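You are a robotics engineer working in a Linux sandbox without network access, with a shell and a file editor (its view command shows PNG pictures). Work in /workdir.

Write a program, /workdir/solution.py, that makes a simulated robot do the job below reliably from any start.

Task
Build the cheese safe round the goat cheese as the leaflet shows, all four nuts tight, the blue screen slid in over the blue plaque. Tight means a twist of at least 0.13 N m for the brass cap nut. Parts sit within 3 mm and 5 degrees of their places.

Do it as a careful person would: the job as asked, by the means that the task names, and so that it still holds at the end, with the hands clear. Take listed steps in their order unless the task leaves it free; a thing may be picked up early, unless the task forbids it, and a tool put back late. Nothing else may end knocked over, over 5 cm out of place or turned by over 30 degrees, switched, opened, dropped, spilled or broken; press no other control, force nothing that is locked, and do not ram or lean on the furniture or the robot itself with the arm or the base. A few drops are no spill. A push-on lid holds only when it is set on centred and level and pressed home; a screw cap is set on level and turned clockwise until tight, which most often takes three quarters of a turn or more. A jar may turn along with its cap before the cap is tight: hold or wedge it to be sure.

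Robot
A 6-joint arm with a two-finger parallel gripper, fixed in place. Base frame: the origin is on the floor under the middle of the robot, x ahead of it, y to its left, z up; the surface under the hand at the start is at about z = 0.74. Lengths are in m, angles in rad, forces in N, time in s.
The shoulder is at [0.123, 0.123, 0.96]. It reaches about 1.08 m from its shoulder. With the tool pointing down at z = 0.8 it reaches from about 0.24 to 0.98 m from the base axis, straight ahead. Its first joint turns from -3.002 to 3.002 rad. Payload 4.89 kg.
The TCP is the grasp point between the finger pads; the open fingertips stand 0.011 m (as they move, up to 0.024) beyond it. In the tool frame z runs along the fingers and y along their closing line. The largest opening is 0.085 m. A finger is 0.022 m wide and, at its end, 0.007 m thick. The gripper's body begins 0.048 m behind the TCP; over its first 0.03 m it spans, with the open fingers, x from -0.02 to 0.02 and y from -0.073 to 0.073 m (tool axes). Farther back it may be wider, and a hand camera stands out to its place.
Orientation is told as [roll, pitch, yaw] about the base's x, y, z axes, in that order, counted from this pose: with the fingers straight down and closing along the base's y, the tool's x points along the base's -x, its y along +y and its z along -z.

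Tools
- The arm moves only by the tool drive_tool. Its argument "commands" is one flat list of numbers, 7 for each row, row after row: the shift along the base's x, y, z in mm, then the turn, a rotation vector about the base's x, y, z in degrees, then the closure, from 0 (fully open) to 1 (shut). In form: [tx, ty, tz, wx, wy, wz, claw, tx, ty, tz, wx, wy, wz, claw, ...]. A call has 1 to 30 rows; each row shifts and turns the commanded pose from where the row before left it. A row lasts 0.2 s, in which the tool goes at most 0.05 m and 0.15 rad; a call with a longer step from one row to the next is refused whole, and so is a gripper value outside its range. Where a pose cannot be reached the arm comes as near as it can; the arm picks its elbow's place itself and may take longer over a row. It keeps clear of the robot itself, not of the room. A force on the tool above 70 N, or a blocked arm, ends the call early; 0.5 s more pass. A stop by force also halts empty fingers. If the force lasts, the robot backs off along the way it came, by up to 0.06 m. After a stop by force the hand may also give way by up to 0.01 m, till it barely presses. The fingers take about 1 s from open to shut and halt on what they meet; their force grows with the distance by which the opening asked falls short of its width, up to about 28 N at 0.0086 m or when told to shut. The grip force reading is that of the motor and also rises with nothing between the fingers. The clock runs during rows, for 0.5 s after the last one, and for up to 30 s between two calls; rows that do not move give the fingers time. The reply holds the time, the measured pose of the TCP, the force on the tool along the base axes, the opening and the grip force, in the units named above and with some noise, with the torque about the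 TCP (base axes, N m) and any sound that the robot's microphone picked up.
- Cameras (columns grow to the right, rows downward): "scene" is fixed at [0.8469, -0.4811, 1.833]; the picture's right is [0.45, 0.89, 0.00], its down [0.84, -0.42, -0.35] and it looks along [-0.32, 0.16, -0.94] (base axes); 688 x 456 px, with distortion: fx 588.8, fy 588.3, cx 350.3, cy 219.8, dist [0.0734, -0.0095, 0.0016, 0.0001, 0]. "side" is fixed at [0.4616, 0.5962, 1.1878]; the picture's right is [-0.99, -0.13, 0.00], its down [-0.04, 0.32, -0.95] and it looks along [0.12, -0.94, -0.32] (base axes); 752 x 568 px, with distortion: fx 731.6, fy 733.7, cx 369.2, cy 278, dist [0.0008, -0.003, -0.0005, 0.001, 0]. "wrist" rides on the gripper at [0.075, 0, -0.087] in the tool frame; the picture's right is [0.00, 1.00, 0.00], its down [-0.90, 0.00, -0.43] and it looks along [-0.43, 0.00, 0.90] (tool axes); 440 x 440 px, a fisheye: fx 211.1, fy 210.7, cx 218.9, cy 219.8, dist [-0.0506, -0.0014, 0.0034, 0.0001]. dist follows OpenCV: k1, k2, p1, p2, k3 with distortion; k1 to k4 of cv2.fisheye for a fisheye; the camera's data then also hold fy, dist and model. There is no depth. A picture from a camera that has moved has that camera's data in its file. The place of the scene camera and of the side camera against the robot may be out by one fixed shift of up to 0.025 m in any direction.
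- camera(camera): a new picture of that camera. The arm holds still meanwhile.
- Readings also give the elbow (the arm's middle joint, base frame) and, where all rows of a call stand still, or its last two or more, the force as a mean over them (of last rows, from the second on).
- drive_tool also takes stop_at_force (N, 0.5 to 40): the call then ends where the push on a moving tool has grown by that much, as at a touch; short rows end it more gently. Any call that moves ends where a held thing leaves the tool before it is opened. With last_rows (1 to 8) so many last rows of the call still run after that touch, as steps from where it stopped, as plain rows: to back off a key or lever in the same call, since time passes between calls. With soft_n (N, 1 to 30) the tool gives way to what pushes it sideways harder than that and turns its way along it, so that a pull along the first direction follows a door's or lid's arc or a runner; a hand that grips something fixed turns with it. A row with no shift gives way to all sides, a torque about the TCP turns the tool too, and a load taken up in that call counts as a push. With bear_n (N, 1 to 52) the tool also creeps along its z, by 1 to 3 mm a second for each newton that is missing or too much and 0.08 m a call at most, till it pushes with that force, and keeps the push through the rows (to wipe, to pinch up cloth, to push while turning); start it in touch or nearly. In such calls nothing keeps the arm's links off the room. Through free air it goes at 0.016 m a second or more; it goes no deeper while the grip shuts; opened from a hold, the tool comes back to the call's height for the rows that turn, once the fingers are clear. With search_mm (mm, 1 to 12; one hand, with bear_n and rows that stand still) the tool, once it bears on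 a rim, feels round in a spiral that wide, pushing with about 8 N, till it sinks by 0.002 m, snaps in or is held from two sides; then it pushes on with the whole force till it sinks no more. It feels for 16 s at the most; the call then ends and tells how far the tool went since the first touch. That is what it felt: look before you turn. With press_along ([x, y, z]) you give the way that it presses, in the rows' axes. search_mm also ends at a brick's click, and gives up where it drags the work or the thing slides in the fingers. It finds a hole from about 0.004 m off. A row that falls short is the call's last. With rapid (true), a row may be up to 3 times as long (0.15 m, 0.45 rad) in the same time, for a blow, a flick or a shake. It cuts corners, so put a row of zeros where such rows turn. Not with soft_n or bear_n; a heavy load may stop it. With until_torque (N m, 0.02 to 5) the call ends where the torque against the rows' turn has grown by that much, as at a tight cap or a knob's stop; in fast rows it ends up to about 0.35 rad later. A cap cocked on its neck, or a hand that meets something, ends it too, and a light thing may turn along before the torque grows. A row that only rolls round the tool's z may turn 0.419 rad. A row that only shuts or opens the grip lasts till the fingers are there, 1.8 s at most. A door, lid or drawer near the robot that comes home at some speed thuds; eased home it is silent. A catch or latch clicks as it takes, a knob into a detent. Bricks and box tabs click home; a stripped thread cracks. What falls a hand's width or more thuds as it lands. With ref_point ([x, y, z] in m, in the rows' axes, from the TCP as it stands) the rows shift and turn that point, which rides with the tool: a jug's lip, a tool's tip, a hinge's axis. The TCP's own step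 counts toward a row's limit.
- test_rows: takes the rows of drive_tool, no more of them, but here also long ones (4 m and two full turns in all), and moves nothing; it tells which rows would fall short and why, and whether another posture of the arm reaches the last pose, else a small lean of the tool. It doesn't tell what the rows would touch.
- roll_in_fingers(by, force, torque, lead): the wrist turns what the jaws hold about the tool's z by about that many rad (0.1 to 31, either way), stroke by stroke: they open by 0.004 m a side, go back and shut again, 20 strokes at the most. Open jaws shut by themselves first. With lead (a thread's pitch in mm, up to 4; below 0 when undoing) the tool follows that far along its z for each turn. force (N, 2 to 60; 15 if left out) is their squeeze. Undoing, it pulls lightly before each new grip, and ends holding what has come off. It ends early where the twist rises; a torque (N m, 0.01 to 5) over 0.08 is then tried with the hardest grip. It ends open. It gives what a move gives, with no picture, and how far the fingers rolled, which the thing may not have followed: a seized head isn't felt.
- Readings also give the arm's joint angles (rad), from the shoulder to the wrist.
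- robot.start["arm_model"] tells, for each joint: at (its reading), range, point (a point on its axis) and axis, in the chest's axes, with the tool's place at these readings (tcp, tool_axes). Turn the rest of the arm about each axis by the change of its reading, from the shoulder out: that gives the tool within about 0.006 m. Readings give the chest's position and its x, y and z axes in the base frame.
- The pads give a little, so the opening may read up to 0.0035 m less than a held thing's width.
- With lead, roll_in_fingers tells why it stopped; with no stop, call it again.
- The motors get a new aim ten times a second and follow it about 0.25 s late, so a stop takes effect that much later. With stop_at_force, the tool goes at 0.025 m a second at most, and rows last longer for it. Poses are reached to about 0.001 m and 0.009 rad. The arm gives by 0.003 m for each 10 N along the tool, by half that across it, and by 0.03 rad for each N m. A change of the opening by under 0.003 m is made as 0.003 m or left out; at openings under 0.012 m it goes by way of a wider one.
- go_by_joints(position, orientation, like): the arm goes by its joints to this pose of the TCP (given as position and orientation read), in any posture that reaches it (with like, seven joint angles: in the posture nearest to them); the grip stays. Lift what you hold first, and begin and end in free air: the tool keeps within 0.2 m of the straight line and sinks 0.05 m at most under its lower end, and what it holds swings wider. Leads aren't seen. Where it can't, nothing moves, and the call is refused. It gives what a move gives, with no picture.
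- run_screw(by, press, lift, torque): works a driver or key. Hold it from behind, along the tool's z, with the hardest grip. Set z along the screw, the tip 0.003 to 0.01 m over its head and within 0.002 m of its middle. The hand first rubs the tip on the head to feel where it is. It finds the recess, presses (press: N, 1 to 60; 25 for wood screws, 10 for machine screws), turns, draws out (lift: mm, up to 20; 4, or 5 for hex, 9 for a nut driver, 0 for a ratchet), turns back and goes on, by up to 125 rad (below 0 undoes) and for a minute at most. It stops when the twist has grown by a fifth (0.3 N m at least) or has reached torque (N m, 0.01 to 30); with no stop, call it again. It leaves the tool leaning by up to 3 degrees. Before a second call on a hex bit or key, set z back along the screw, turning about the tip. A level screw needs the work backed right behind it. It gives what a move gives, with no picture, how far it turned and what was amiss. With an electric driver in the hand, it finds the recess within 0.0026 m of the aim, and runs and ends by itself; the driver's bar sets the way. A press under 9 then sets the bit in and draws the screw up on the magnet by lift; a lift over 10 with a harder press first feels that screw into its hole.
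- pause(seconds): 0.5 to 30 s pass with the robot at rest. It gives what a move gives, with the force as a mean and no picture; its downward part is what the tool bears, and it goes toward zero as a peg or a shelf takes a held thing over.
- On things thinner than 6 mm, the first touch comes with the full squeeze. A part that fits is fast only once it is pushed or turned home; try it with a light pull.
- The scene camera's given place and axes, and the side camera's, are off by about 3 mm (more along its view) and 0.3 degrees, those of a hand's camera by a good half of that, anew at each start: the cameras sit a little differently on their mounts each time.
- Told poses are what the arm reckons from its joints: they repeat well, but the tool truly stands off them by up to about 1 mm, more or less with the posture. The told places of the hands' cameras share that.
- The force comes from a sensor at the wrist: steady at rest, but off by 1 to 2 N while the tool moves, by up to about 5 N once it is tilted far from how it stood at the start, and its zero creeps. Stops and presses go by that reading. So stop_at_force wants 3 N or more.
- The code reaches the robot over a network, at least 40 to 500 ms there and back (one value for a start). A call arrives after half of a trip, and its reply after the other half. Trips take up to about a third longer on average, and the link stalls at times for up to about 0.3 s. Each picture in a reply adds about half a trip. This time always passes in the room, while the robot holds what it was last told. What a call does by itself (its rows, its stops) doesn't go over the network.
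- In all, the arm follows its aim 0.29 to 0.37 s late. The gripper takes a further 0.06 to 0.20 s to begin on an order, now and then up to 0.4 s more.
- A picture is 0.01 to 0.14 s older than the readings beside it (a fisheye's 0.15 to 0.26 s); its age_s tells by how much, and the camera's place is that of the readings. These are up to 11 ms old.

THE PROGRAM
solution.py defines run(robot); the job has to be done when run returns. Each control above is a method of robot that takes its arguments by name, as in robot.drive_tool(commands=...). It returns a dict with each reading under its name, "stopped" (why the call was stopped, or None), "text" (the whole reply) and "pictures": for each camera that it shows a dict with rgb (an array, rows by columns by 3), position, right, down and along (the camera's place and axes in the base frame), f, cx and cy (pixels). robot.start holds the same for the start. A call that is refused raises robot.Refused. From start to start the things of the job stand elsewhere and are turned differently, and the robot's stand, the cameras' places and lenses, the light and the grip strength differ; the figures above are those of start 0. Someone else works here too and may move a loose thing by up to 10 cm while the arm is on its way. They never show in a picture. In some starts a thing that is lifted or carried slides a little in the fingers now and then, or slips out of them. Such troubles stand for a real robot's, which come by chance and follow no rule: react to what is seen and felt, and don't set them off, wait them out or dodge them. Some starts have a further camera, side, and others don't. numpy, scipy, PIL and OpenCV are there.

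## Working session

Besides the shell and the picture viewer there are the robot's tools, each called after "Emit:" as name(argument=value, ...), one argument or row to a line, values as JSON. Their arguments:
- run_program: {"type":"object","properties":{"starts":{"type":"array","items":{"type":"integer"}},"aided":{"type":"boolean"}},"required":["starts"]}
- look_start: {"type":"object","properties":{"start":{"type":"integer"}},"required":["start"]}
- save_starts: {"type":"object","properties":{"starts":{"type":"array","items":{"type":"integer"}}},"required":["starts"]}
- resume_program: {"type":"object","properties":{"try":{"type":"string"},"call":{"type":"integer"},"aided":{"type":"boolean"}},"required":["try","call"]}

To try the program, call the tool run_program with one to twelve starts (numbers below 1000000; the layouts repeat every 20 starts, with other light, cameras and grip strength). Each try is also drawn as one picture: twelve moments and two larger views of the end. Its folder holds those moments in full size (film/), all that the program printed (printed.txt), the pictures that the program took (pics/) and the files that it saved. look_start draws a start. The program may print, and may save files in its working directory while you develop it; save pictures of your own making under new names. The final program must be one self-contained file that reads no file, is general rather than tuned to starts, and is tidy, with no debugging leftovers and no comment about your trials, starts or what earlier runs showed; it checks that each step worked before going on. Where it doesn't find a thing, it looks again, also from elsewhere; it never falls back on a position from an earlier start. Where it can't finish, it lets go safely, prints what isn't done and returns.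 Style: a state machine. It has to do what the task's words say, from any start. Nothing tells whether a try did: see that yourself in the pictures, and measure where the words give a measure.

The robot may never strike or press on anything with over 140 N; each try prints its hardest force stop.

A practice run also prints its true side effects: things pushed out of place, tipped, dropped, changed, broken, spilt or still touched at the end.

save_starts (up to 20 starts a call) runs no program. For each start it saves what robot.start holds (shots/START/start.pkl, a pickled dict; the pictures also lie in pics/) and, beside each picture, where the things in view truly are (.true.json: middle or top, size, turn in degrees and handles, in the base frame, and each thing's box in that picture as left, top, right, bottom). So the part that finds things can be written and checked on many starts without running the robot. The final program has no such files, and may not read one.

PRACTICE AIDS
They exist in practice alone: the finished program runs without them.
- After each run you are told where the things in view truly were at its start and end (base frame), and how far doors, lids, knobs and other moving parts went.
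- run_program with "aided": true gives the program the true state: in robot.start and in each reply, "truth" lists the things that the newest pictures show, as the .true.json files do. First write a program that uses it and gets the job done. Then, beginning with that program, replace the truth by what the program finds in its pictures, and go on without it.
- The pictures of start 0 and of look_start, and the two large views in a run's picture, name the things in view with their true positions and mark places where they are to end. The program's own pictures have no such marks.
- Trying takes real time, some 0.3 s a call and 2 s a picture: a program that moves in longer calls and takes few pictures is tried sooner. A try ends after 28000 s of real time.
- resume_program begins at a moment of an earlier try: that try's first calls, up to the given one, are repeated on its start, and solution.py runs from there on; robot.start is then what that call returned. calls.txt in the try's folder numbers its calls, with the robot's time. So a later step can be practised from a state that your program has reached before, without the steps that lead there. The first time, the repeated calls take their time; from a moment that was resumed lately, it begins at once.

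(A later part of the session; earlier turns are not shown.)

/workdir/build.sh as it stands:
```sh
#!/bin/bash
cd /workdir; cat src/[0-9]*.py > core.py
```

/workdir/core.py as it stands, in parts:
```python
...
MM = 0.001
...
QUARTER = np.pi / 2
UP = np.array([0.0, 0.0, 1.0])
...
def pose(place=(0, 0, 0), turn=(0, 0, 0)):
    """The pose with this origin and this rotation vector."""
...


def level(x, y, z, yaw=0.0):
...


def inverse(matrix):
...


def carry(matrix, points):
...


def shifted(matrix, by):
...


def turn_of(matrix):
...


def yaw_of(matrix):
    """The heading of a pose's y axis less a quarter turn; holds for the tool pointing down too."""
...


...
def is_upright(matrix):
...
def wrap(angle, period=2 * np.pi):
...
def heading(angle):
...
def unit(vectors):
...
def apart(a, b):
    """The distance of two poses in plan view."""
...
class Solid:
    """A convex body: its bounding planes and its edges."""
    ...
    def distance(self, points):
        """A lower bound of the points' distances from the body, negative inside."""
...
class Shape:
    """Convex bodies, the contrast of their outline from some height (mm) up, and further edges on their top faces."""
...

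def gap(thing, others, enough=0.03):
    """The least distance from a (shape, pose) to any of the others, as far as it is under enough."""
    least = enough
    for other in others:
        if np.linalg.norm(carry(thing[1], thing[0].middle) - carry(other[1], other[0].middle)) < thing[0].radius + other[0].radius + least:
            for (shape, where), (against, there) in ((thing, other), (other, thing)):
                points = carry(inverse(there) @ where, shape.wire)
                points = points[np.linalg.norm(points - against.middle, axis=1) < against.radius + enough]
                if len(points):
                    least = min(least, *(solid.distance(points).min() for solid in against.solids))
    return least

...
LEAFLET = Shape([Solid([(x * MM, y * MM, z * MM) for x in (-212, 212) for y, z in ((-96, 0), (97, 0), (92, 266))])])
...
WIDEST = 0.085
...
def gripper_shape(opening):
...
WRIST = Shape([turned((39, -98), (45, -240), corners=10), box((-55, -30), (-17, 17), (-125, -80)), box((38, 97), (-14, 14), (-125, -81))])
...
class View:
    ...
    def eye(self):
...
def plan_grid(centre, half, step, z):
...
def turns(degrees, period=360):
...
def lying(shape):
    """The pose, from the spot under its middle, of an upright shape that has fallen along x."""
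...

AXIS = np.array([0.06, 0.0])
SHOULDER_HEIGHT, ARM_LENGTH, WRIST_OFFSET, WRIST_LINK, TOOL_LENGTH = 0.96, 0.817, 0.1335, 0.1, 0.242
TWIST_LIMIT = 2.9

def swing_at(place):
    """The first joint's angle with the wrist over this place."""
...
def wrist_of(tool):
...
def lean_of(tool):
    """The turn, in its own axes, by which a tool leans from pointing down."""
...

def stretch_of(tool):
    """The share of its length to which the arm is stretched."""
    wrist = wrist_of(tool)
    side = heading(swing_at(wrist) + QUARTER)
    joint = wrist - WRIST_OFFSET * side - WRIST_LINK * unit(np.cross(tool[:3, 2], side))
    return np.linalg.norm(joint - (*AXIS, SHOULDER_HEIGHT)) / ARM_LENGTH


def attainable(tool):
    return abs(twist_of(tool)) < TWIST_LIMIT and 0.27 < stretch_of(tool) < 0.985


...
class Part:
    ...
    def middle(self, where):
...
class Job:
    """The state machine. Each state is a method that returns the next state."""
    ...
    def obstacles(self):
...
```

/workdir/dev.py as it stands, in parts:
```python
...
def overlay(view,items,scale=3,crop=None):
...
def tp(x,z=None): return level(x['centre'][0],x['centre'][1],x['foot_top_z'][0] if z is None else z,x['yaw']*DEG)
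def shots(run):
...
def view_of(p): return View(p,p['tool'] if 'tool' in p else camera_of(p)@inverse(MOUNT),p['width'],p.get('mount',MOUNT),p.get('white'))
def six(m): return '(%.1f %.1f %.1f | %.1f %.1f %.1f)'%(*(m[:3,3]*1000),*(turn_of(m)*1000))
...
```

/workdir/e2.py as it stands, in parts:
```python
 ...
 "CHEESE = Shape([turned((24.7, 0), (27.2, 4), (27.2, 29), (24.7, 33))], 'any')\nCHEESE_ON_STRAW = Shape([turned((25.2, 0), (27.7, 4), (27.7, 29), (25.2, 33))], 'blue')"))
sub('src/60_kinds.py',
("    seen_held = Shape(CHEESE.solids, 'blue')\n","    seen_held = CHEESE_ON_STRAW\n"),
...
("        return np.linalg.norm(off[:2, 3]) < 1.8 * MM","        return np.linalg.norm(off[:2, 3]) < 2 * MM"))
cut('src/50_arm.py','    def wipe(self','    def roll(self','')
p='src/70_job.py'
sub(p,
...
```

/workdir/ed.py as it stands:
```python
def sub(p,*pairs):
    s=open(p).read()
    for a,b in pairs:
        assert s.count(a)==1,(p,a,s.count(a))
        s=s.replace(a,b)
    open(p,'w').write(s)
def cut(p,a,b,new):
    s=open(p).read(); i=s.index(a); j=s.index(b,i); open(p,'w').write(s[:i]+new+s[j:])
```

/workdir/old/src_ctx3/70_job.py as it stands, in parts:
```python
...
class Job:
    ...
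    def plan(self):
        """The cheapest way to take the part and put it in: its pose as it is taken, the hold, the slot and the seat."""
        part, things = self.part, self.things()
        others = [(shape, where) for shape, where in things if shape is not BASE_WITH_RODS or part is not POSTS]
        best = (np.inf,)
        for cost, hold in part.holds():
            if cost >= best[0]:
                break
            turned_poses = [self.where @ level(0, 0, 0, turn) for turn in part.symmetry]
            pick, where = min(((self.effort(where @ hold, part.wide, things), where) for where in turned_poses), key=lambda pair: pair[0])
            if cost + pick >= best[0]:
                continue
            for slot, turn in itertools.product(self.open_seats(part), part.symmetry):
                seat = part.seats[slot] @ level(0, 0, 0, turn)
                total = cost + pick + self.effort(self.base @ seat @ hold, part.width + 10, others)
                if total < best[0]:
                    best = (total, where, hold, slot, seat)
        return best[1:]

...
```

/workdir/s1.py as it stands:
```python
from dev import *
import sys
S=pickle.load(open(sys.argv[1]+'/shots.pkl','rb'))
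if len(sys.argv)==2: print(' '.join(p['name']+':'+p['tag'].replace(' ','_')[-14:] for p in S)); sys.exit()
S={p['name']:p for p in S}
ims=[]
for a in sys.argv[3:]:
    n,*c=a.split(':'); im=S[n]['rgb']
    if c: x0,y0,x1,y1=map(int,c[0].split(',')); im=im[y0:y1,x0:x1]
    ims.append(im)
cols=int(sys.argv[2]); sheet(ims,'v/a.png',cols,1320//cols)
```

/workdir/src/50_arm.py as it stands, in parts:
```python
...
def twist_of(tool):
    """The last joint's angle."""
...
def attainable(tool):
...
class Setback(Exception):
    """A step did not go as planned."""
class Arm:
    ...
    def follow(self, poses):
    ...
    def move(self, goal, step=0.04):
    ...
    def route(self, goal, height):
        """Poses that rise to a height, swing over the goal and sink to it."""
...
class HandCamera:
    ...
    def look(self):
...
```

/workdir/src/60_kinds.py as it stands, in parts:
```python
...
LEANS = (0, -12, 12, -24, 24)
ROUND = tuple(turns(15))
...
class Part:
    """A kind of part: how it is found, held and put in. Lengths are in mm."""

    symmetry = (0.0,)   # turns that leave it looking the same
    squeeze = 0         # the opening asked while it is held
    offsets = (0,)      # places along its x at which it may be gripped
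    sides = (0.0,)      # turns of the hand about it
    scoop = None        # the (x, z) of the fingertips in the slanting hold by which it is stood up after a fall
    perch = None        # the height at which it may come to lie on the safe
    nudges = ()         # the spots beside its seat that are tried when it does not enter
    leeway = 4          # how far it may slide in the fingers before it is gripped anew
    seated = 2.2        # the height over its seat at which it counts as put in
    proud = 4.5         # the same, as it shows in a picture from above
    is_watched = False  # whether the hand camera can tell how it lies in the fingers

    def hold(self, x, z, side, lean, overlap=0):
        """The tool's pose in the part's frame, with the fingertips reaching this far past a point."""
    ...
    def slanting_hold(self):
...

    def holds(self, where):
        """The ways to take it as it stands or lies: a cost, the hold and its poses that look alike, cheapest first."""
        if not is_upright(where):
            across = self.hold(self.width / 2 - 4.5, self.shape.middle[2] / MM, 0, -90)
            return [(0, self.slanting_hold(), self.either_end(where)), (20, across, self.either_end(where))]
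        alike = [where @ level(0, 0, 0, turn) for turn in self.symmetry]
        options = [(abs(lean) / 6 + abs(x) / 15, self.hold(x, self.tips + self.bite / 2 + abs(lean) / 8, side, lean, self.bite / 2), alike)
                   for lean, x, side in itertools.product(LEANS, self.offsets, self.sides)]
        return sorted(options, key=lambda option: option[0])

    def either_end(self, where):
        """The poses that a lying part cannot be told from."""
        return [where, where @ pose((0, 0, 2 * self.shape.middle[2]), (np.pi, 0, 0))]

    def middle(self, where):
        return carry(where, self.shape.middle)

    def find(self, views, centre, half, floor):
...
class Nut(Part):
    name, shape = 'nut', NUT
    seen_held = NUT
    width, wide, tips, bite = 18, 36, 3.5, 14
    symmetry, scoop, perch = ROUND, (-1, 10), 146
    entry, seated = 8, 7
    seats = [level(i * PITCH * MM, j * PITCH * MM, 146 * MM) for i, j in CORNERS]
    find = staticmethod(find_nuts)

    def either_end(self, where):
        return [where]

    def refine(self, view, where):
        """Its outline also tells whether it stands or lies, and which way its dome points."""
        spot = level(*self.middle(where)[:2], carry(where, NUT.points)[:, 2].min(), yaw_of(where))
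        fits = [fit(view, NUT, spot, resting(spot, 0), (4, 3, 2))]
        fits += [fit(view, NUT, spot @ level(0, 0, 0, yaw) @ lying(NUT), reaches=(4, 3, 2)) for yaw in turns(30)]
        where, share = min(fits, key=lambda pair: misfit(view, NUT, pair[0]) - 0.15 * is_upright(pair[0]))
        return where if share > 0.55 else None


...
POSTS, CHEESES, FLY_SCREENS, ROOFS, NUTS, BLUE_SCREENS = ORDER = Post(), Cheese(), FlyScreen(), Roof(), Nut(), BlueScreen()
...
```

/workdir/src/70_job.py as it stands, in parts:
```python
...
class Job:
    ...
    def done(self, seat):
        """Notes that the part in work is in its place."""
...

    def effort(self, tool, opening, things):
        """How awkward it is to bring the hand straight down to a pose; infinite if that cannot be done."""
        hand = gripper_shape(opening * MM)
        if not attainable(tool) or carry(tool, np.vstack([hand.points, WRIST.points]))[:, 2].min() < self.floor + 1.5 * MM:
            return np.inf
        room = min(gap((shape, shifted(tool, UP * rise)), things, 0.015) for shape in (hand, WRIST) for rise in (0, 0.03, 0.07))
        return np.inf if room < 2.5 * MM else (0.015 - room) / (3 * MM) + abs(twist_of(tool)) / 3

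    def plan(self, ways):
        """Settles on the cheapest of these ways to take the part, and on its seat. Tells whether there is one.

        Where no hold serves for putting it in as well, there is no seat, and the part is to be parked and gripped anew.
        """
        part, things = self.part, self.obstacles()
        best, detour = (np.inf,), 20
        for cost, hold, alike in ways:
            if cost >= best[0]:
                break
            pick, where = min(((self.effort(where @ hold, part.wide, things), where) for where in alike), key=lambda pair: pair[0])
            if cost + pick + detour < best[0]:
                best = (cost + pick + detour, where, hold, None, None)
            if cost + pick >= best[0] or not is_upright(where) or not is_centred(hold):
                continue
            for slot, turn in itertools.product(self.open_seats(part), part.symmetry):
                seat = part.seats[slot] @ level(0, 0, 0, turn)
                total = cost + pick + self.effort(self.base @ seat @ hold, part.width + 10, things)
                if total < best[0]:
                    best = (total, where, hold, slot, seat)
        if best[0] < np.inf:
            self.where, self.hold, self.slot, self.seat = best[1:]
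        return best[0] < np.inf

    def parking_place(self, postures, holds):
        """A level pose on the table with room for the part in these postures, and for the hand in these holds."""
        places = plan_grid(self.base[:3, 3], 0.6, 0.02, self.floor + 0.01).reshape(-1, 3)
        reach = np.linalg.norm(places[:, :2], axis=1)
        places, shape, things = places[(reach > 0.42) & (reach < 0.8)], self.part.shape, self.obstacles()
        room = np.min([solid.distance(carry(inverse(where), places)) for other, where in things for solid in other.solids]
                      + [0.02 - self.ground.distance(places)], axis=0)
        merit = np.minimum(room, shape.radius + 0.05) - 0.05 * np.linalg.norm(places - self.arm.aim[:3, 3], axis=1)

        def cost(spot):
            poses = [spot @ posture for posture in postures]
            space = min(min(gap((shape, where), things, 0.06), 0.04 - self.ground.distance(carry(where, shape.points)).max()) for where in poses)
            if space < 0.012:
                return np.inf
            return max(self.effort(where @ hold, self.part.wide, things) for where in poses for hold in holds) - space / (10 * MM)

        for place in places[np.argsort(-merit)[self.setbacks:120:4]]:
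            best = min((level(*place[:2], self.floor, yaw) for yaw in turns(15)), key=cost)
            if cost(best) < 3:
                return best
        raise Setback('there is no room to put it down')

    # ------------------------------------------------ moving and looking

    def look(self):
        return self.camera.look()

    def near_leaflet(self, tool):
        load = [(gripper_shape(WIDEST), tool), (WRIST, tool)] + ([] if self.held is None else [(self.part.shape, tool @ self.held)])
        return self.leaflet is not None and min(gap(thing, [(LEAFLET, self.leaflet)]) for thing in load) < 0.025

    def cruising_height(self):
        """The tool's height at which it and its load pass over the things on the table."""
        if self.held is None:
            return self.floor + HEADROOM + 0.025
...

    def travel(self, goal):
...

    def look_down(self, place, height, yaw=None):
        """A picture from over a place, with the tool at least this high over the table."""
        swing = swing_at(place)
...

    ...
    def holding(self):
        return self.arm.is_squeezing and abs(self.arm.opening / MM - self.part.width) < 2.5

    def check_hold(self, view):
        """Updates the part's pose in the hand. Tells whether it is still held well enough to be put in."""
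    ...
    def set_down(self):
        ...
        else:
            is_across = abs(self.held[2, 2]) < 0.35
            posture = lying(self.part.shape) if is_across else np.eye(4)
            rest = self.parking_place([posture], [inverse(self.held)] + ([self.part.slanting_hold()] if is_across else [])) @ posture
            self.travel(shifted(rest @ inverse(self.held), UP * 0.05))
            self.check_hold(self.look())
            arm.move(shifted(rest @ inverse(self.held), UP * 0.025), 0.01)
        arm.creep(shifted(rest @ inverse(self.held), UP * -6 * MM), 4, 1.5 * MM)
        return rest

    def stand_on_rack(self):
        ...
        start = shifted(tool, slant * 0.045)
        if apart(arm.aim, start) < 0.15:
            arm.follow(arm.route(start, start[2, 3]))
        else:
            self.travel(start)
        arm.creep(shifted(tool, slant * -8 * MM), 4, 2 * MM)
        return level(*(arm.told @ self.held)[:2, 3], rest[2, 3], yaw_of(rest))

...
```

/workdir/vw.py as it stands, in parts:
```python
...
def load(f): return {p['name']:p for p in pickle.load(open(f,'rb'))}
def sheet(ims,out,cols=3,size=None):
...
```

View /workdir/runs/025_start17/film.png

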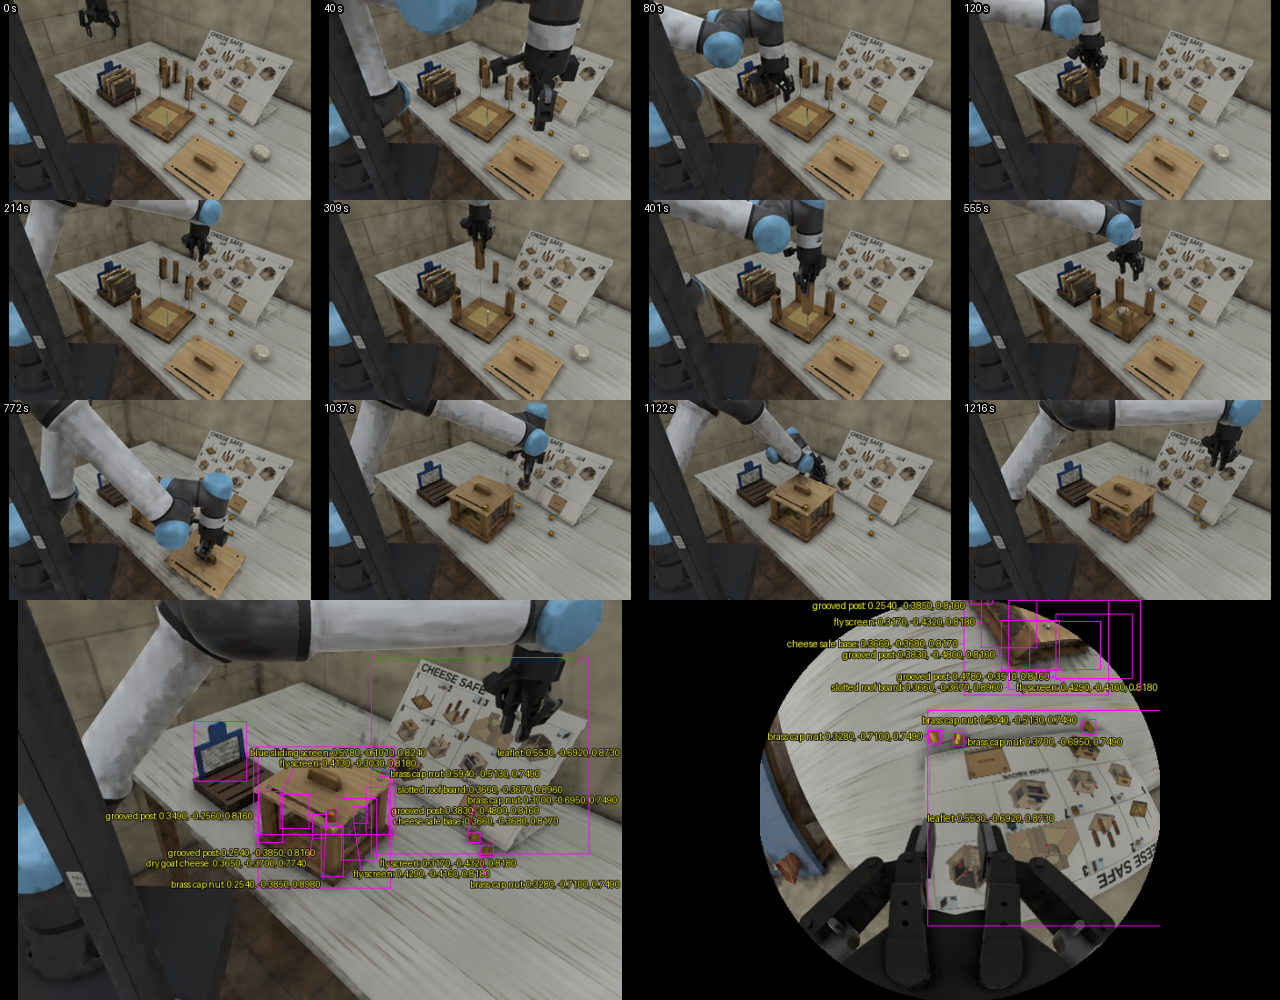

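```bash
cd /workdir && cat > e3.py <<'E'
from ed import *
cut('src/50_arm.py','def stretch_of(tool)','def attainable','''def wrist_joints(tool):
    """The places of the wrist's joints, from the tool to the forearm."""
    wrist = wrist_of(tool)
    side = heading(swing_at(wrist) + QUARTER)
    knuckle = wrist - WRIST_LINK * unit(np.cross(tool[:3, 2], side))
    return wrist, knuckle, knuckle - WRIST_OFFSET * side


def stretch_of(tool):
    """The share of its length to which the arm is stretched."""
    return np.linalg.norm(wrist_joints(tool)[2] - SHOULDER) / ARM_LENGTH


def links_of(tool):
    """Points along the middle of the wrist and the forearm."""
    wrist, knuckle, joint = wrist_joints(tool)
    bend = ARM_LENGTH / 2 * np.sqrt(max(1 - stretch_of(tool) ** 2, 0))
    elbow = (SHOULDER + joint) / 2 + bend * unit(np.cross(joint - SHOULDER, knuckle - joint))
    return np.vstack([np.linspace(wrist, knuckle, 3), np.linspace(knuckle, joint, 4), np.linspace(joint, elbow, 10)])


def room_for(tool, opening, things, enough):
    """How near the hand and the arm come to any of these (shape, pose) pairs, as far as it is under enough."""
    return min(distances(links_of(tool), things).min() - LINK_RADIUS,
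               *(gap((shape, tool), things, enough) for shape in (gripper_shape(opening), WRIST)))


''')
sub('src/50_arm.py',("""AXIS = np.array([0.06, 0.0])
SHOULDER_HEIGHT, ARM_LENGTH, WRIST_OFFSET, WRIST_LINK, TOOL_LENGTH = 0.96, 0.817, 0.1335, 0.1, 0.242
""","""SHOULDER = np.array([0.06, 0.0, 0.96])
AXIS = SHOULDER[:2]
ARM_LENGTH, WRIST_OFFSET, WRIST_LINK, TOOL_LENGTH, LINK_RADIUS = 0.817, 0.1335, 0.1, 0.242, 0.06
"""))
sub('src/10_geometry.py',("def gap(thing",'''def distances(points, things):
    """Lower bounds of the points' distances from the nearest of these (shape, pose) pairs."""
    return np.min([solid.distance(carry(inverse(where), points)) for shape, where in things for solid in shape.solids], axis=0)


def gap(thing'''))
E
python3 e3.py && ./build.sh && grep -A3 "#43[5-9]\|#44[0-2]" runs/025_start17/log.txt | grep "#4" | sort -u | cut -c1-220 | head; ls runs/025_start17; sed -n 436,439p runs/025_start17/calls.txt | cut -c1-200
cat > t5.py <<'E'
from dev import *
import core
class R: 
    start={'orientation':[0,0,0],'position':[0.6,0,1]}
def load_job(run,call):
    d=pickle.loads(pickle.load(open(f'runs/{run}/states.pkl','rb'))[call]); s=Job(R)
    state,part,loose,fitted,s.arm.aim,s.arm.closure=d.pop('_'); s.camera.__dict__.update(d.pop('cam')); s.__dict__.update(d)
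    if s.ground is not None: s.ground=Solid(s.ground)
    s.part=None if part is None else ORDER[part]; s.loose=dict(zip(ORDER,loose)); s.fitted=dict(zip(ORDER,fitted)); return s
if __name__=='__main__':
  st=pickle.load(open('runs/025_start17/states.pkl','rb')); print([k for k in st if 430<k<445])
  for c in (438,441):
    j=load_job('025_start17',c); t=j.arm.aim; d=distances(links_of(t),j.obstacles()); print(c,six(t),np.degrees(lean_of(t)),(d*1000).round(0),(links_of(t)[6]*1000).round(0),(links_of(t)[-1]*1000).round(0))
E
python3 t5.py
```

```text
   RETRY nut LIFT -> PARK #435 it has to be gripped anew
   RETRY nut PARK -> RECOVER #438 stopped in row 6: the arm was blocked (forearm on something outside); the commanded pose is now the measured one
   RETRY nut PARK -> RECOVER #441 stopped in row 6: the arm was blocked (forearm on something outside); the commanded pose is now the measured one
   RETRY nut PARK -> RECOVER #442 stopped in row 15: the held thing left the tool; the commanded pose is now the measured one
  #436 drive 30 z 816.1 F [1.2, 1.0, -1.3] w 18.9 20.6 
  #438 drive 7 z 822.5 F [1.1, 1.1, -2.1] w 18.9 20.4 the forearm leant on something, up to 77 N | hardest press of base, trunk or arm so far: 75 N | stops so far: 1 | stopped in row 6: the arm was blocked (forearm on so
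  #439 drive 16 z 815.9 F [1.4, 0.8, -1.8] w 18.9 21.1 hardest press of base, trunk or arm so far: 75 N | stops so far: 1
  #441 drive 7 z 821.9 F [0.8, 0.7, -1.8] w 18.9 21.0 the forearm leant on something, up to 75 N | hardest press of base, trunk or arm so far: 75 N | stops so far: 2 | stopped in row 6: the arm was blocked (forearm on so
  #442 drive 16 z 824.7 F [1.3, 1.6, -0.8] w 0.0 17.4 heard: thud | hardest press of base, trunk or arm so far: 75 N | stops so far: 2 | stopped in row 15: the held thing left the tool; the commanded pose is now the meas
calls.txt
film
film.png
log.txt
pics
printed.txt
shots.pkl
solution.py
states.pkl
436 1108.9 s drive_tool
437 1109.0 s camera
438 1111.7 s drive_tool
439 1115.8 s drive_tool
[431, 433, 435, 438, 441, 443]
438 (535.0 -475.6 822.5 | 2244.0 1283.5 -918.2) [ -0.88 -45.04   0.37] [100.  97.  90.  90.  78.  78.  66.  66.  94. 127. 160. 194. 228. 261. 295. 328. 362.] [ 456. -359.  971.] [ 253. -175. 1274.]
441 (534.8 -475.0 821.9 | 2244.2 1282.5 -915.4) [ -1.   -44.99   0.41] [100.  97.  91.  91.  78.  78.  66.  66.  94. 126. 160. 194. 227. 261. 295. 328. 362.] [ 456. -359.  971.] [ 253. -175. 1274.]
```

```bash
cd /workdir && cat > t6.py <<'E'
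from t5 import *
S=shots('025_start17')
am=pickle.load(open('shots/17/start.pkl','rb'))['arm_model']; print({k:(v if k!='joints' else '') for k,v in am.items()} if isinstance(am,dict) else type(am))
J=am['joints']
for n in ('437','440','419','433','362'):
    if n not in S: continue
    p=S[n]; q=p['last']['joint angles']; T=np.eye(4); pts=[]
    for j,a in zip(J,q):
        pts.append(carry(T,j['point'])+(0,0,0.96))
        T=T@pose(j['point'])@pose(turn=np.array(j['axis'])*(a-j['at']))@pose(-np.array(j['point']))
    print(n,'elbow',p['last']['elbow'],'model',(links_of(p['tool'])[-1]).round(3)); print((np.array(pts)*1000).round(0).tolist()); print((np.array(wrist_joints(p['tool']))*1000).round(0).tolist())
j=load_job('025_start17',438); t=j.arm.aim
for sh,w in j.obstacles():
    d=distances(links_of(t),[(sh,w)]).min()
    if d<0.12: print(len(sh.points),(w[:3,3]*1000).round(0),round(d*1000))
E
python3 t6.py
```

```text
{'at': [-0.59428, -0.1576, 0.0, 1.886, 1.72613, 1.57132, -0.59289], 'range': [[-2.96706, 2.96706], [-1.65806, 1.95477], [0.0, 0.0], [0.03491, 2.86234], [-1.15192, 4.76475], [-2.96706, 2.96706], [-3.05433, 3.05433]], 'point': [[0.06, 0.0, 0.0], [0.1373, 0.1143, 0.0], [0.1373, 0.1143, 0.0], [0.0087, 0.0431, 0.4197], [0.3294, -0.1736, 0.3582], [0.4005, -0.0684, 0.3582], [0.4832, -0.1243, 0.2579]], 'axis': [[0.0, 0.0, 1.0], [0.5599, 0.8286, 0.0], [0.0, 0.0, 0.0], [0.5599, 0.8286, 0.0], [-0.5599, -0.8286, 0.0], [-0.8286, 0.5599, 0.0024], [-0.0023, 0.001, -1.0]], 'slides': [False, False, False, False, False, False, False], 'tcp': [0.4828, -0.1242, 0.1159], 'tool_axes': [[-1.0, 0.0014, 0.0023], [0.0014, 1.0, 0.001], [-0.0023, 0.001, -1.0]]}Traceback (most recent call last):
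  File "/workdir/t6.py", line 4, in <module>
    J=am['joints']
      ~~^^^^^^^^^^
KeyError: 'joints'
```

```bash
cd /workdir && sed -i "s/^J=am\['joints'\]/J=[dict(at=a,point=p,axis=x) for a,p,x in zip(am['at'],am['point'],am['axis'])]/; s/; print({k.*//" t6.py && python3 t6.py
```

```text
437 elbow [0.2781, -0.1881, 1.2729] model [ 0.26 -0.18  1.27]
[[60.0, 0.0, 960.0], [153.0, 102.0, 960.0], [153.0, 102.0, 960.0], [278.0, -188.0, 1272.0], [461.0, -353.0, 968.0], [546.0, -259.0, 968.0], [584.0, -386.0, 917.0]]
[[619.0, -324.0, 987.0], [546.0, -259.0, 967.0], [457.0, -358.0, 967.0]]
440 elbow [0.2781, -0.1869, 1.2729] model [ 0.26 -0.18  1.27]
[[60.0, 0.0, 960.0], [153.0, 102.0, 960.0], [153.0, 102.0, 960.0], [278.0, -188.0, 1273.0], [460.0, -352.0, 967.0], [545.0, -258.0, 967.0], [583.0, -385.0, 916.0]]
[[618.0, -323.0, 988.0], [546.0, -258.0, 967.0], [456.0, -357.0, 967.0]]
419 elbow [0.1731, -0.2282, 1.3001] model [ 0.16 -0.21  1.3 ]
[[60.0, 0.0, 960.0], [185.0, 58.0, 960.0], [185.0, 58.0, 960.0], [173.0, -228.0, 1300.0], [297.0, -497.0, 1044.0], [413.0, -444.0, 1044.0], [454.0, -535.0, 944.0]]
[[454.0, -535.0, 1044.0], [412.0, -444.0, 1044.0], [291.0, -500.0, 1044.0]]
433 elbow [0.1979, -0.3159, 1.2081] model [ 0.18 -0.3   1.21]
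[[60.0, 0.0, 960.0], [187.0, 53.0, 960.0], [187.0, 53.0, 960.0], [199.0, -316.0, 1208.0], [326.0, -623.0, 999.0], [443.0, -574.0, 999.0], [492.0, -578.0, 866.0]]
[[473.0, -647.0, 937.0], [442.0, -574.0, 999.0], [319.0, -625.0, 999.0]]
40 [ 365. -366.  739.] 78
8 [ 476. -349.  753.] 94
8 [ 412. -302.  757.] 95
8 [ 429. -413.  757.] 95
20 [ 364. -366.  877.] 66
```

```bash
cd /workdir && cat > e4.py <<'E'
from ed import *
sub('src/50_arm.py',("0.242, 0.06\n","0.242, 0.055\n"))
k='src/60_kinds.py'
cut(k,"    def holds(self, where):","    def either_end",'''    def holds(self, where):
        """The ways to take it as it stands or lies: a cost, the hold and its poses that look alike, cheapest first."""
        if is_upright(where):
            alike = [where @ level(0, 0, 0, turn) for turn in self.symmetry]
            options = [(abs(lean) / 6 + abs(x) / 3, self.hold(x, self.tips + self.bite / 2 + abs(lean) / 8, side, lean, self.bite / 2))
                       for lean, x, side in itertools.product(LEANS, self.offsets, self.sides)]
        else:
            alike, options = self.either_end(where), [(0, self.slanting_hold())] + self.carrying_holds()
        return [(cost, hold, alike) for cost, hold in sorted(options, key=lambda option: option[0])]

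    def carrying_holds(self):
        """Holds, with their costs, by which a lying part is taken to a place where it can be stood up."""
        return [(10 + abs(lean) / 6 + abs(x) / 3 + 4 * abs(np.sin(side)) + 4 * abs(np.sin(2 * side)),
                 inverse(lying(self.shape)) @ level(0, 0, 0, side) @ self.hold(x, 10 + abs(lean) / 15, 0, lean, 6))
                for lean, x, side in itertools.product((0, -15, 15, -30, 30), self.offsets, self.carrying_sides)]

''')
sub(k,("    perch = None ","    carrying_sides = (0.0, np.pi)  # turns of the hand about it as it lies\n    perch = None "),
("    symmetry, scoop, perch = ROUND, (-1, 10), 146\n","    symmetry, offsets, perch = ROUND, (0, -6, 6), 146\n    scoop, carrying_sides = (-1, 10), ROUND\n"))
p='src/70_job.py'
cut(p,"    def effort(self","    def plan(self",'''    def effort(self, tool, opening, things):
        """How awkward it is to bring the hand straight down to a pose; infinite if that cannot be done."""
        outline = np.vstack([gripper_shape(opening * MM).points, WRIST.points])
        if not attainable(tool) or carry(tool, outline)[:, 2].min() < self.floor + 1.5 * MM:
            return np.inf
        room = 0.015
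        for rise in (0, 0.03, 0.07, 0.13):
            room = min(room, room_for(shifted(tool, UP * rise), opening * MM, things, room))
            if room < 2.5 * MM:
                return np.inf
        return (0.015 - room) / (3 * MM) + abs(twist_of(tool)) / 3

''')
sub(p,
("""        best, detour = (np.inf,), 20
        for cost, hold, alike in ways:
            if cost >= best[0]:
                break
""","""        best = (np.inf,)
        for cost, hold, alike in ways:
            if cost >= best[0]:
                break
            detour = 20 * is_upright(alike[0])
"""),
("""        room = np.min([solid.distance(carry(inverse(where), places)) for other, where in things for solid in other.solids]
                      + [0.02 - self.ground.distance(places)], axis=0)
""","""        room = np.minimum(distances(places, things), 0.02 - self.ground.distance(places))
"""))
cut(p,"    def near_leaflet","    def cruising_height",'''    def room_at(self, tool, things):
        """How near the arm, the hand and its load come to these things, up to 3 cm."""
        if self.held is None:
            return room_for(tool, WIDEST, things, 0.03)
        return min(room_for(tool, self.part.width * MM, things, 0.03), gap((self.part.shape, tool @ self.held), things))

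    def near_leaflet(self, tool):
        return self.leaflet is not None and self.room_at(tool, [(LEAFLET, self.leaflet)]) < 0.025

''')
sub(p,("    def look_down(self",'''    def skim(self, goal):
        """Carries the part at the goal's height where that way is clear, so that it would not fall far."""
        poses, things = self.arm.route(goal, goal[2, 3]), self.obstacles()
        needed = min(0.015, self.room_at(self.arm.aim, things), self.room_at(goal, things)) - MM
        if all(attainable(tool) and self.room_at(tool, things) > needed for tool in poses):
            self.arm.follow(poses)
        else:
            self.travel(goal)

    def look_down(self'''),
("""            is_across = abs(self.held[2, 2]) < 0.35
            posture = lying(self.part.shape) if is_across else np.eye(4)
            rest = self.parking_place([posture], [inverse(self.held)] + ([self.part.slanting_hold()] if is_across else [])) @ posture
            self.travel(shifted(rest @ inverse(self.held), UP * 0.05))
            self.check_hold(self.look())
            arm.move(shifted(rest @ inverse(self.held), UP * 0.025), 0.01)
""","""            if is_upright(rest) or np.allclose(self.hold, self.part.slanting_hold()):
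                rest = self.parking_place(np.eye(4), [inverse(self.held)])
            else:
                rest = self.parking_place(lying(self.part.shape), [inverse(self.held), self.part.slanting_hold()])
            self.skim(shifted(rest @ inverse(self.held), UP * (0.03 + self.part.shape.radius / 2)))
            self.check_hold(self.look())
            arm.move(shifted(rest @ inverse(self.held), UP * 0.02), 0.01)
"""),
("""        if apart(arm.aim, start) < 0.15:
            arm.follow(arm.route(start, start[2, 3]))
        else:
            self.travel(start)
""","""        self.skim(start)
"""),
("        return self.arm.is_squeezing and abs(self.arm.opening / MM - self.part.width) < 2.5",
 "        askew = 8 * (self.part is NUTS and not is_upright(self.where))\n        return self.arm.is_squeezing and -2.5 < self.arm.opening / MM - self.part.width < 2.5 + askew"))
cut(p,"    def parking_place","    # ------------------------------------------------ moving and",'''    def parking_place(self, posture, holds):
        """A pose of the part on the table, in this posture, with room for it and for the hand in these holds."""
        places = plan_grid(self.base[:3, 3], 0.6, 0.02, self.floor + 0.01).reshape(-1, 3)
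        reach = np.linalg.norm(places[:, :2], axis=1)
        places, shape, things = places[(reach > 0.42) & (reach < 0.8)], self.part.shape, self.obstacles()
        room = np.minimum(distances(places, things), 0.02 - self.ground.distance(places))
        merit = np.minimum(room, shape.radius + 0.07) - 0.1 * np.linalg.norm(places - self.arm.aim[:3, 3], axis=1)

        def cost(where):
            space = min(gap((shape, where), things, 0.06), 0.04 - self.ground.distance(carry(where, shape.points)).max())
            if space < 0.012:
                return np.inf
            return max(self.effort(where @ hold, self.part.wide, things) for hold in holds) - space / (10 * MM)

        for place in places[np.argsort(-merit)[self.setbacks % 4:160:4]]:
            options = [level(*place[:2], self.floor, yaw) @ posture for yaw in turns(15)]
            costs = [cost(where) + 0.5 * np.linalg.norm(turn_of(inverse(self.arm.aim) @ where @ holds[0])) for where in options]
            if min(costs) < 3:
                return options[np.argmin(costs)]
        raise Setback('there is no room to put it down')

''')
E
python3 e4.py && ./build.sh && cat > t7.py <<'E'
from t5 import *
import glob
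# replan every APPROACH of earlier runs with the link model
for run in sorted(glob.glob('runs/022*')+glob.glob('runs/023*')+glob.glob('runs/025*')):
    run=run[5:]; st=pickle.load(open(f'runs/{run}/states.pkl','rb')); row=[]; T=0
    for c,b in st.items():
        if pickle.loads(b)['_'][0]!='APPROACH': continue
        if run[:3]=='023' and c>505: continue
        j=load_job(run,c); t=time.time(); w0=j.where; ok=j.plan(j.part.holds(j.where)); T=max(T,time.time()-t)
        if not ok: row.append('%s#%d NONE'%(j.part.name,c)); continue
        tool=j.where@j.hold; l=np.degrees(np.linalg.norm(lean_of(tool))); d=distances(links_of(tool),j.obstacles()).min()
        if l>1 or d<0.075 or j.seat is None: row.append('%s#%d lean %.0f link %.0f %s side %.0f'%(j.part.name,c,l,d*1000,j.slot,np.degrees(wrap(yaw_of(tool)-yaw_of(w0)))))
    print(run,'%.1fs'%T,' | '.join(row))
E
python3 t7.py
```

```text
022_start12 0.6s 
022_start13 0.6s 
022_start14 0.6s 
022_start15 0.6s 
022_start16 0.6s 
022_start17 0.7s 
022_start18 0.7s 
022_start19 0.7s 
022_start21 0.7s 
022_start23 0.6s 
023_start17 2.6s fly screen#307 lean 0 link 203 None side 0
025_start17 3.7s fly screen#307 lean 0 link 203 None side 0 | nut#412 lean 15 link 116 None side -180 | nut#428 lean 45 link 92 None side 0 | nut#449 lean 0 link 116 None side -60 | nut#481 NONE | nut#483 lean 0 link 116 None side -60 | nut#487 NONE | nut#489 lean 0 link 116 None side -60 | nut#493 NONE
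```

```bash
cd /workdir && cat > t8.py <<'E'
from t5 import *
import glob,json
j=load_job('025_start17',481); print(six(j.where),'in leaflet frame',(carry(inverse(j.leaflet),j.part.middle(j.where))*1000).round(0),six(j.leaflet))
for run in sorted(glob.glob('runs/022*')+glob.glob('runs/020*')):
    S=shots(run[5:]); L=[p['leaflet'] for p in S.values() if p.get('leaflet') is not None]; T=[x for p in S.values() for x in p['read'].get('truth',[]) if x['name']=='leaflet']
    if L and T:
        t=tp(T[0]); e=inverse(t)@L[0]; print(run[5:],(e[:2,3]*1000).round(0),'%.0f'%np.degrees(yaw_of(e)),T[0]['size'],T[0]['foot_top_z'],T[0]['tilt'])
E
python3 t8.py; python3 s1.py runs/025_start17 2 481 449
```

```text
(369.6 -693.6 739.1 | 0.0 -0.0 -0.0) in leaflet frame [147. -93.  11.] (542.8 -680.5 739.1 | -0.0 -0.0 -2504.2)
020_start10 [ 2. -5.] -2 [0.42, 0.193, 0.265] [0.74, 1.005] 0
020_start11 [  3. -10.] -1 [0.42, 0.193, 0.265] [0.74, 1.005] 0
020_start4 [  1. -14.] -1 [0.42, 0.193, 0.265] [0.74, 1.005] 0
020_start5 [ 1. -9.] -1 [0.42, 0.193, 0.265] [0.74, 1.005] 0
020_start6 [ 2. -5.] 2 [0.42, 0.193, 0.265] [0.74, 1.005] 0
020_start7 [ -1. -12.] 2 [0.42, 0.193, 0.265] [0.74, 1.005] 0
020_start8 [ 3. -6.] -1 [0.42, 0.193, 0.265] [0.74, 1.005] 0
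020_start9 [-5.  0.] 3 [0.42, 0.193, 0.265] [0.74, 1.005] 0
022_start12 [ 2. -5.] 0 [0.42, 0.193, 0.265] [0.74, 1.005] 0
022_start13 [ 6. -5.] 1 [0.42, 0.193, 0.265] [0.74, 1.005] 0
022_start14 [  2. -10.] -1 [0.42, 0.193, 0.265] [0.74, 1.005] 0
022_start15 [ 5. -9.] -7 [0.42, 0.193, 0.265] [0.74, 1.005] 0
022_start16 [-2. -6.] 1 [0.42, 0.193, 0.265] [0.74, 1.005] 0
022_start17 [  0. -15.] -3 [0.42, 0.193, 0.265] [0.74, 1.005] 0
022_start18 [ -0. -10.] -2 [0.42, 0.193, 0.265] [0.74, 1.005] 0
022_start19 [ 1. -4.] 1 [0.42, 0.193, 0.265] [0.74, 1.005] 0
022_start21 [ 2. -9.] -1 [0.42, 0.193, 0.265] [0.74, 1.005] 0
022_start23 [-2. -8.] -0 [0.42, 0.193, 0.265] [0.74, 1.005] 0
```

```bash
cd /workdir && cat > t8.py <<'E'
from t5 import *
S=shots('025_start17'); ims=[]
for n in ('481','449','483'):
    p=S[n]; v=view_of(p); T=[x for x in p['read']['truth'] if x['name']=='leaflet'][0]
    ims.append(overlay(v,[(Shape(LEAFLET.solids,'any'),tp(T))],3)[150:1100,200:1150])
sheet(ims[:2],'v/a.png',2,660)
E
python3 t8.py
```

```text
(no output)
```

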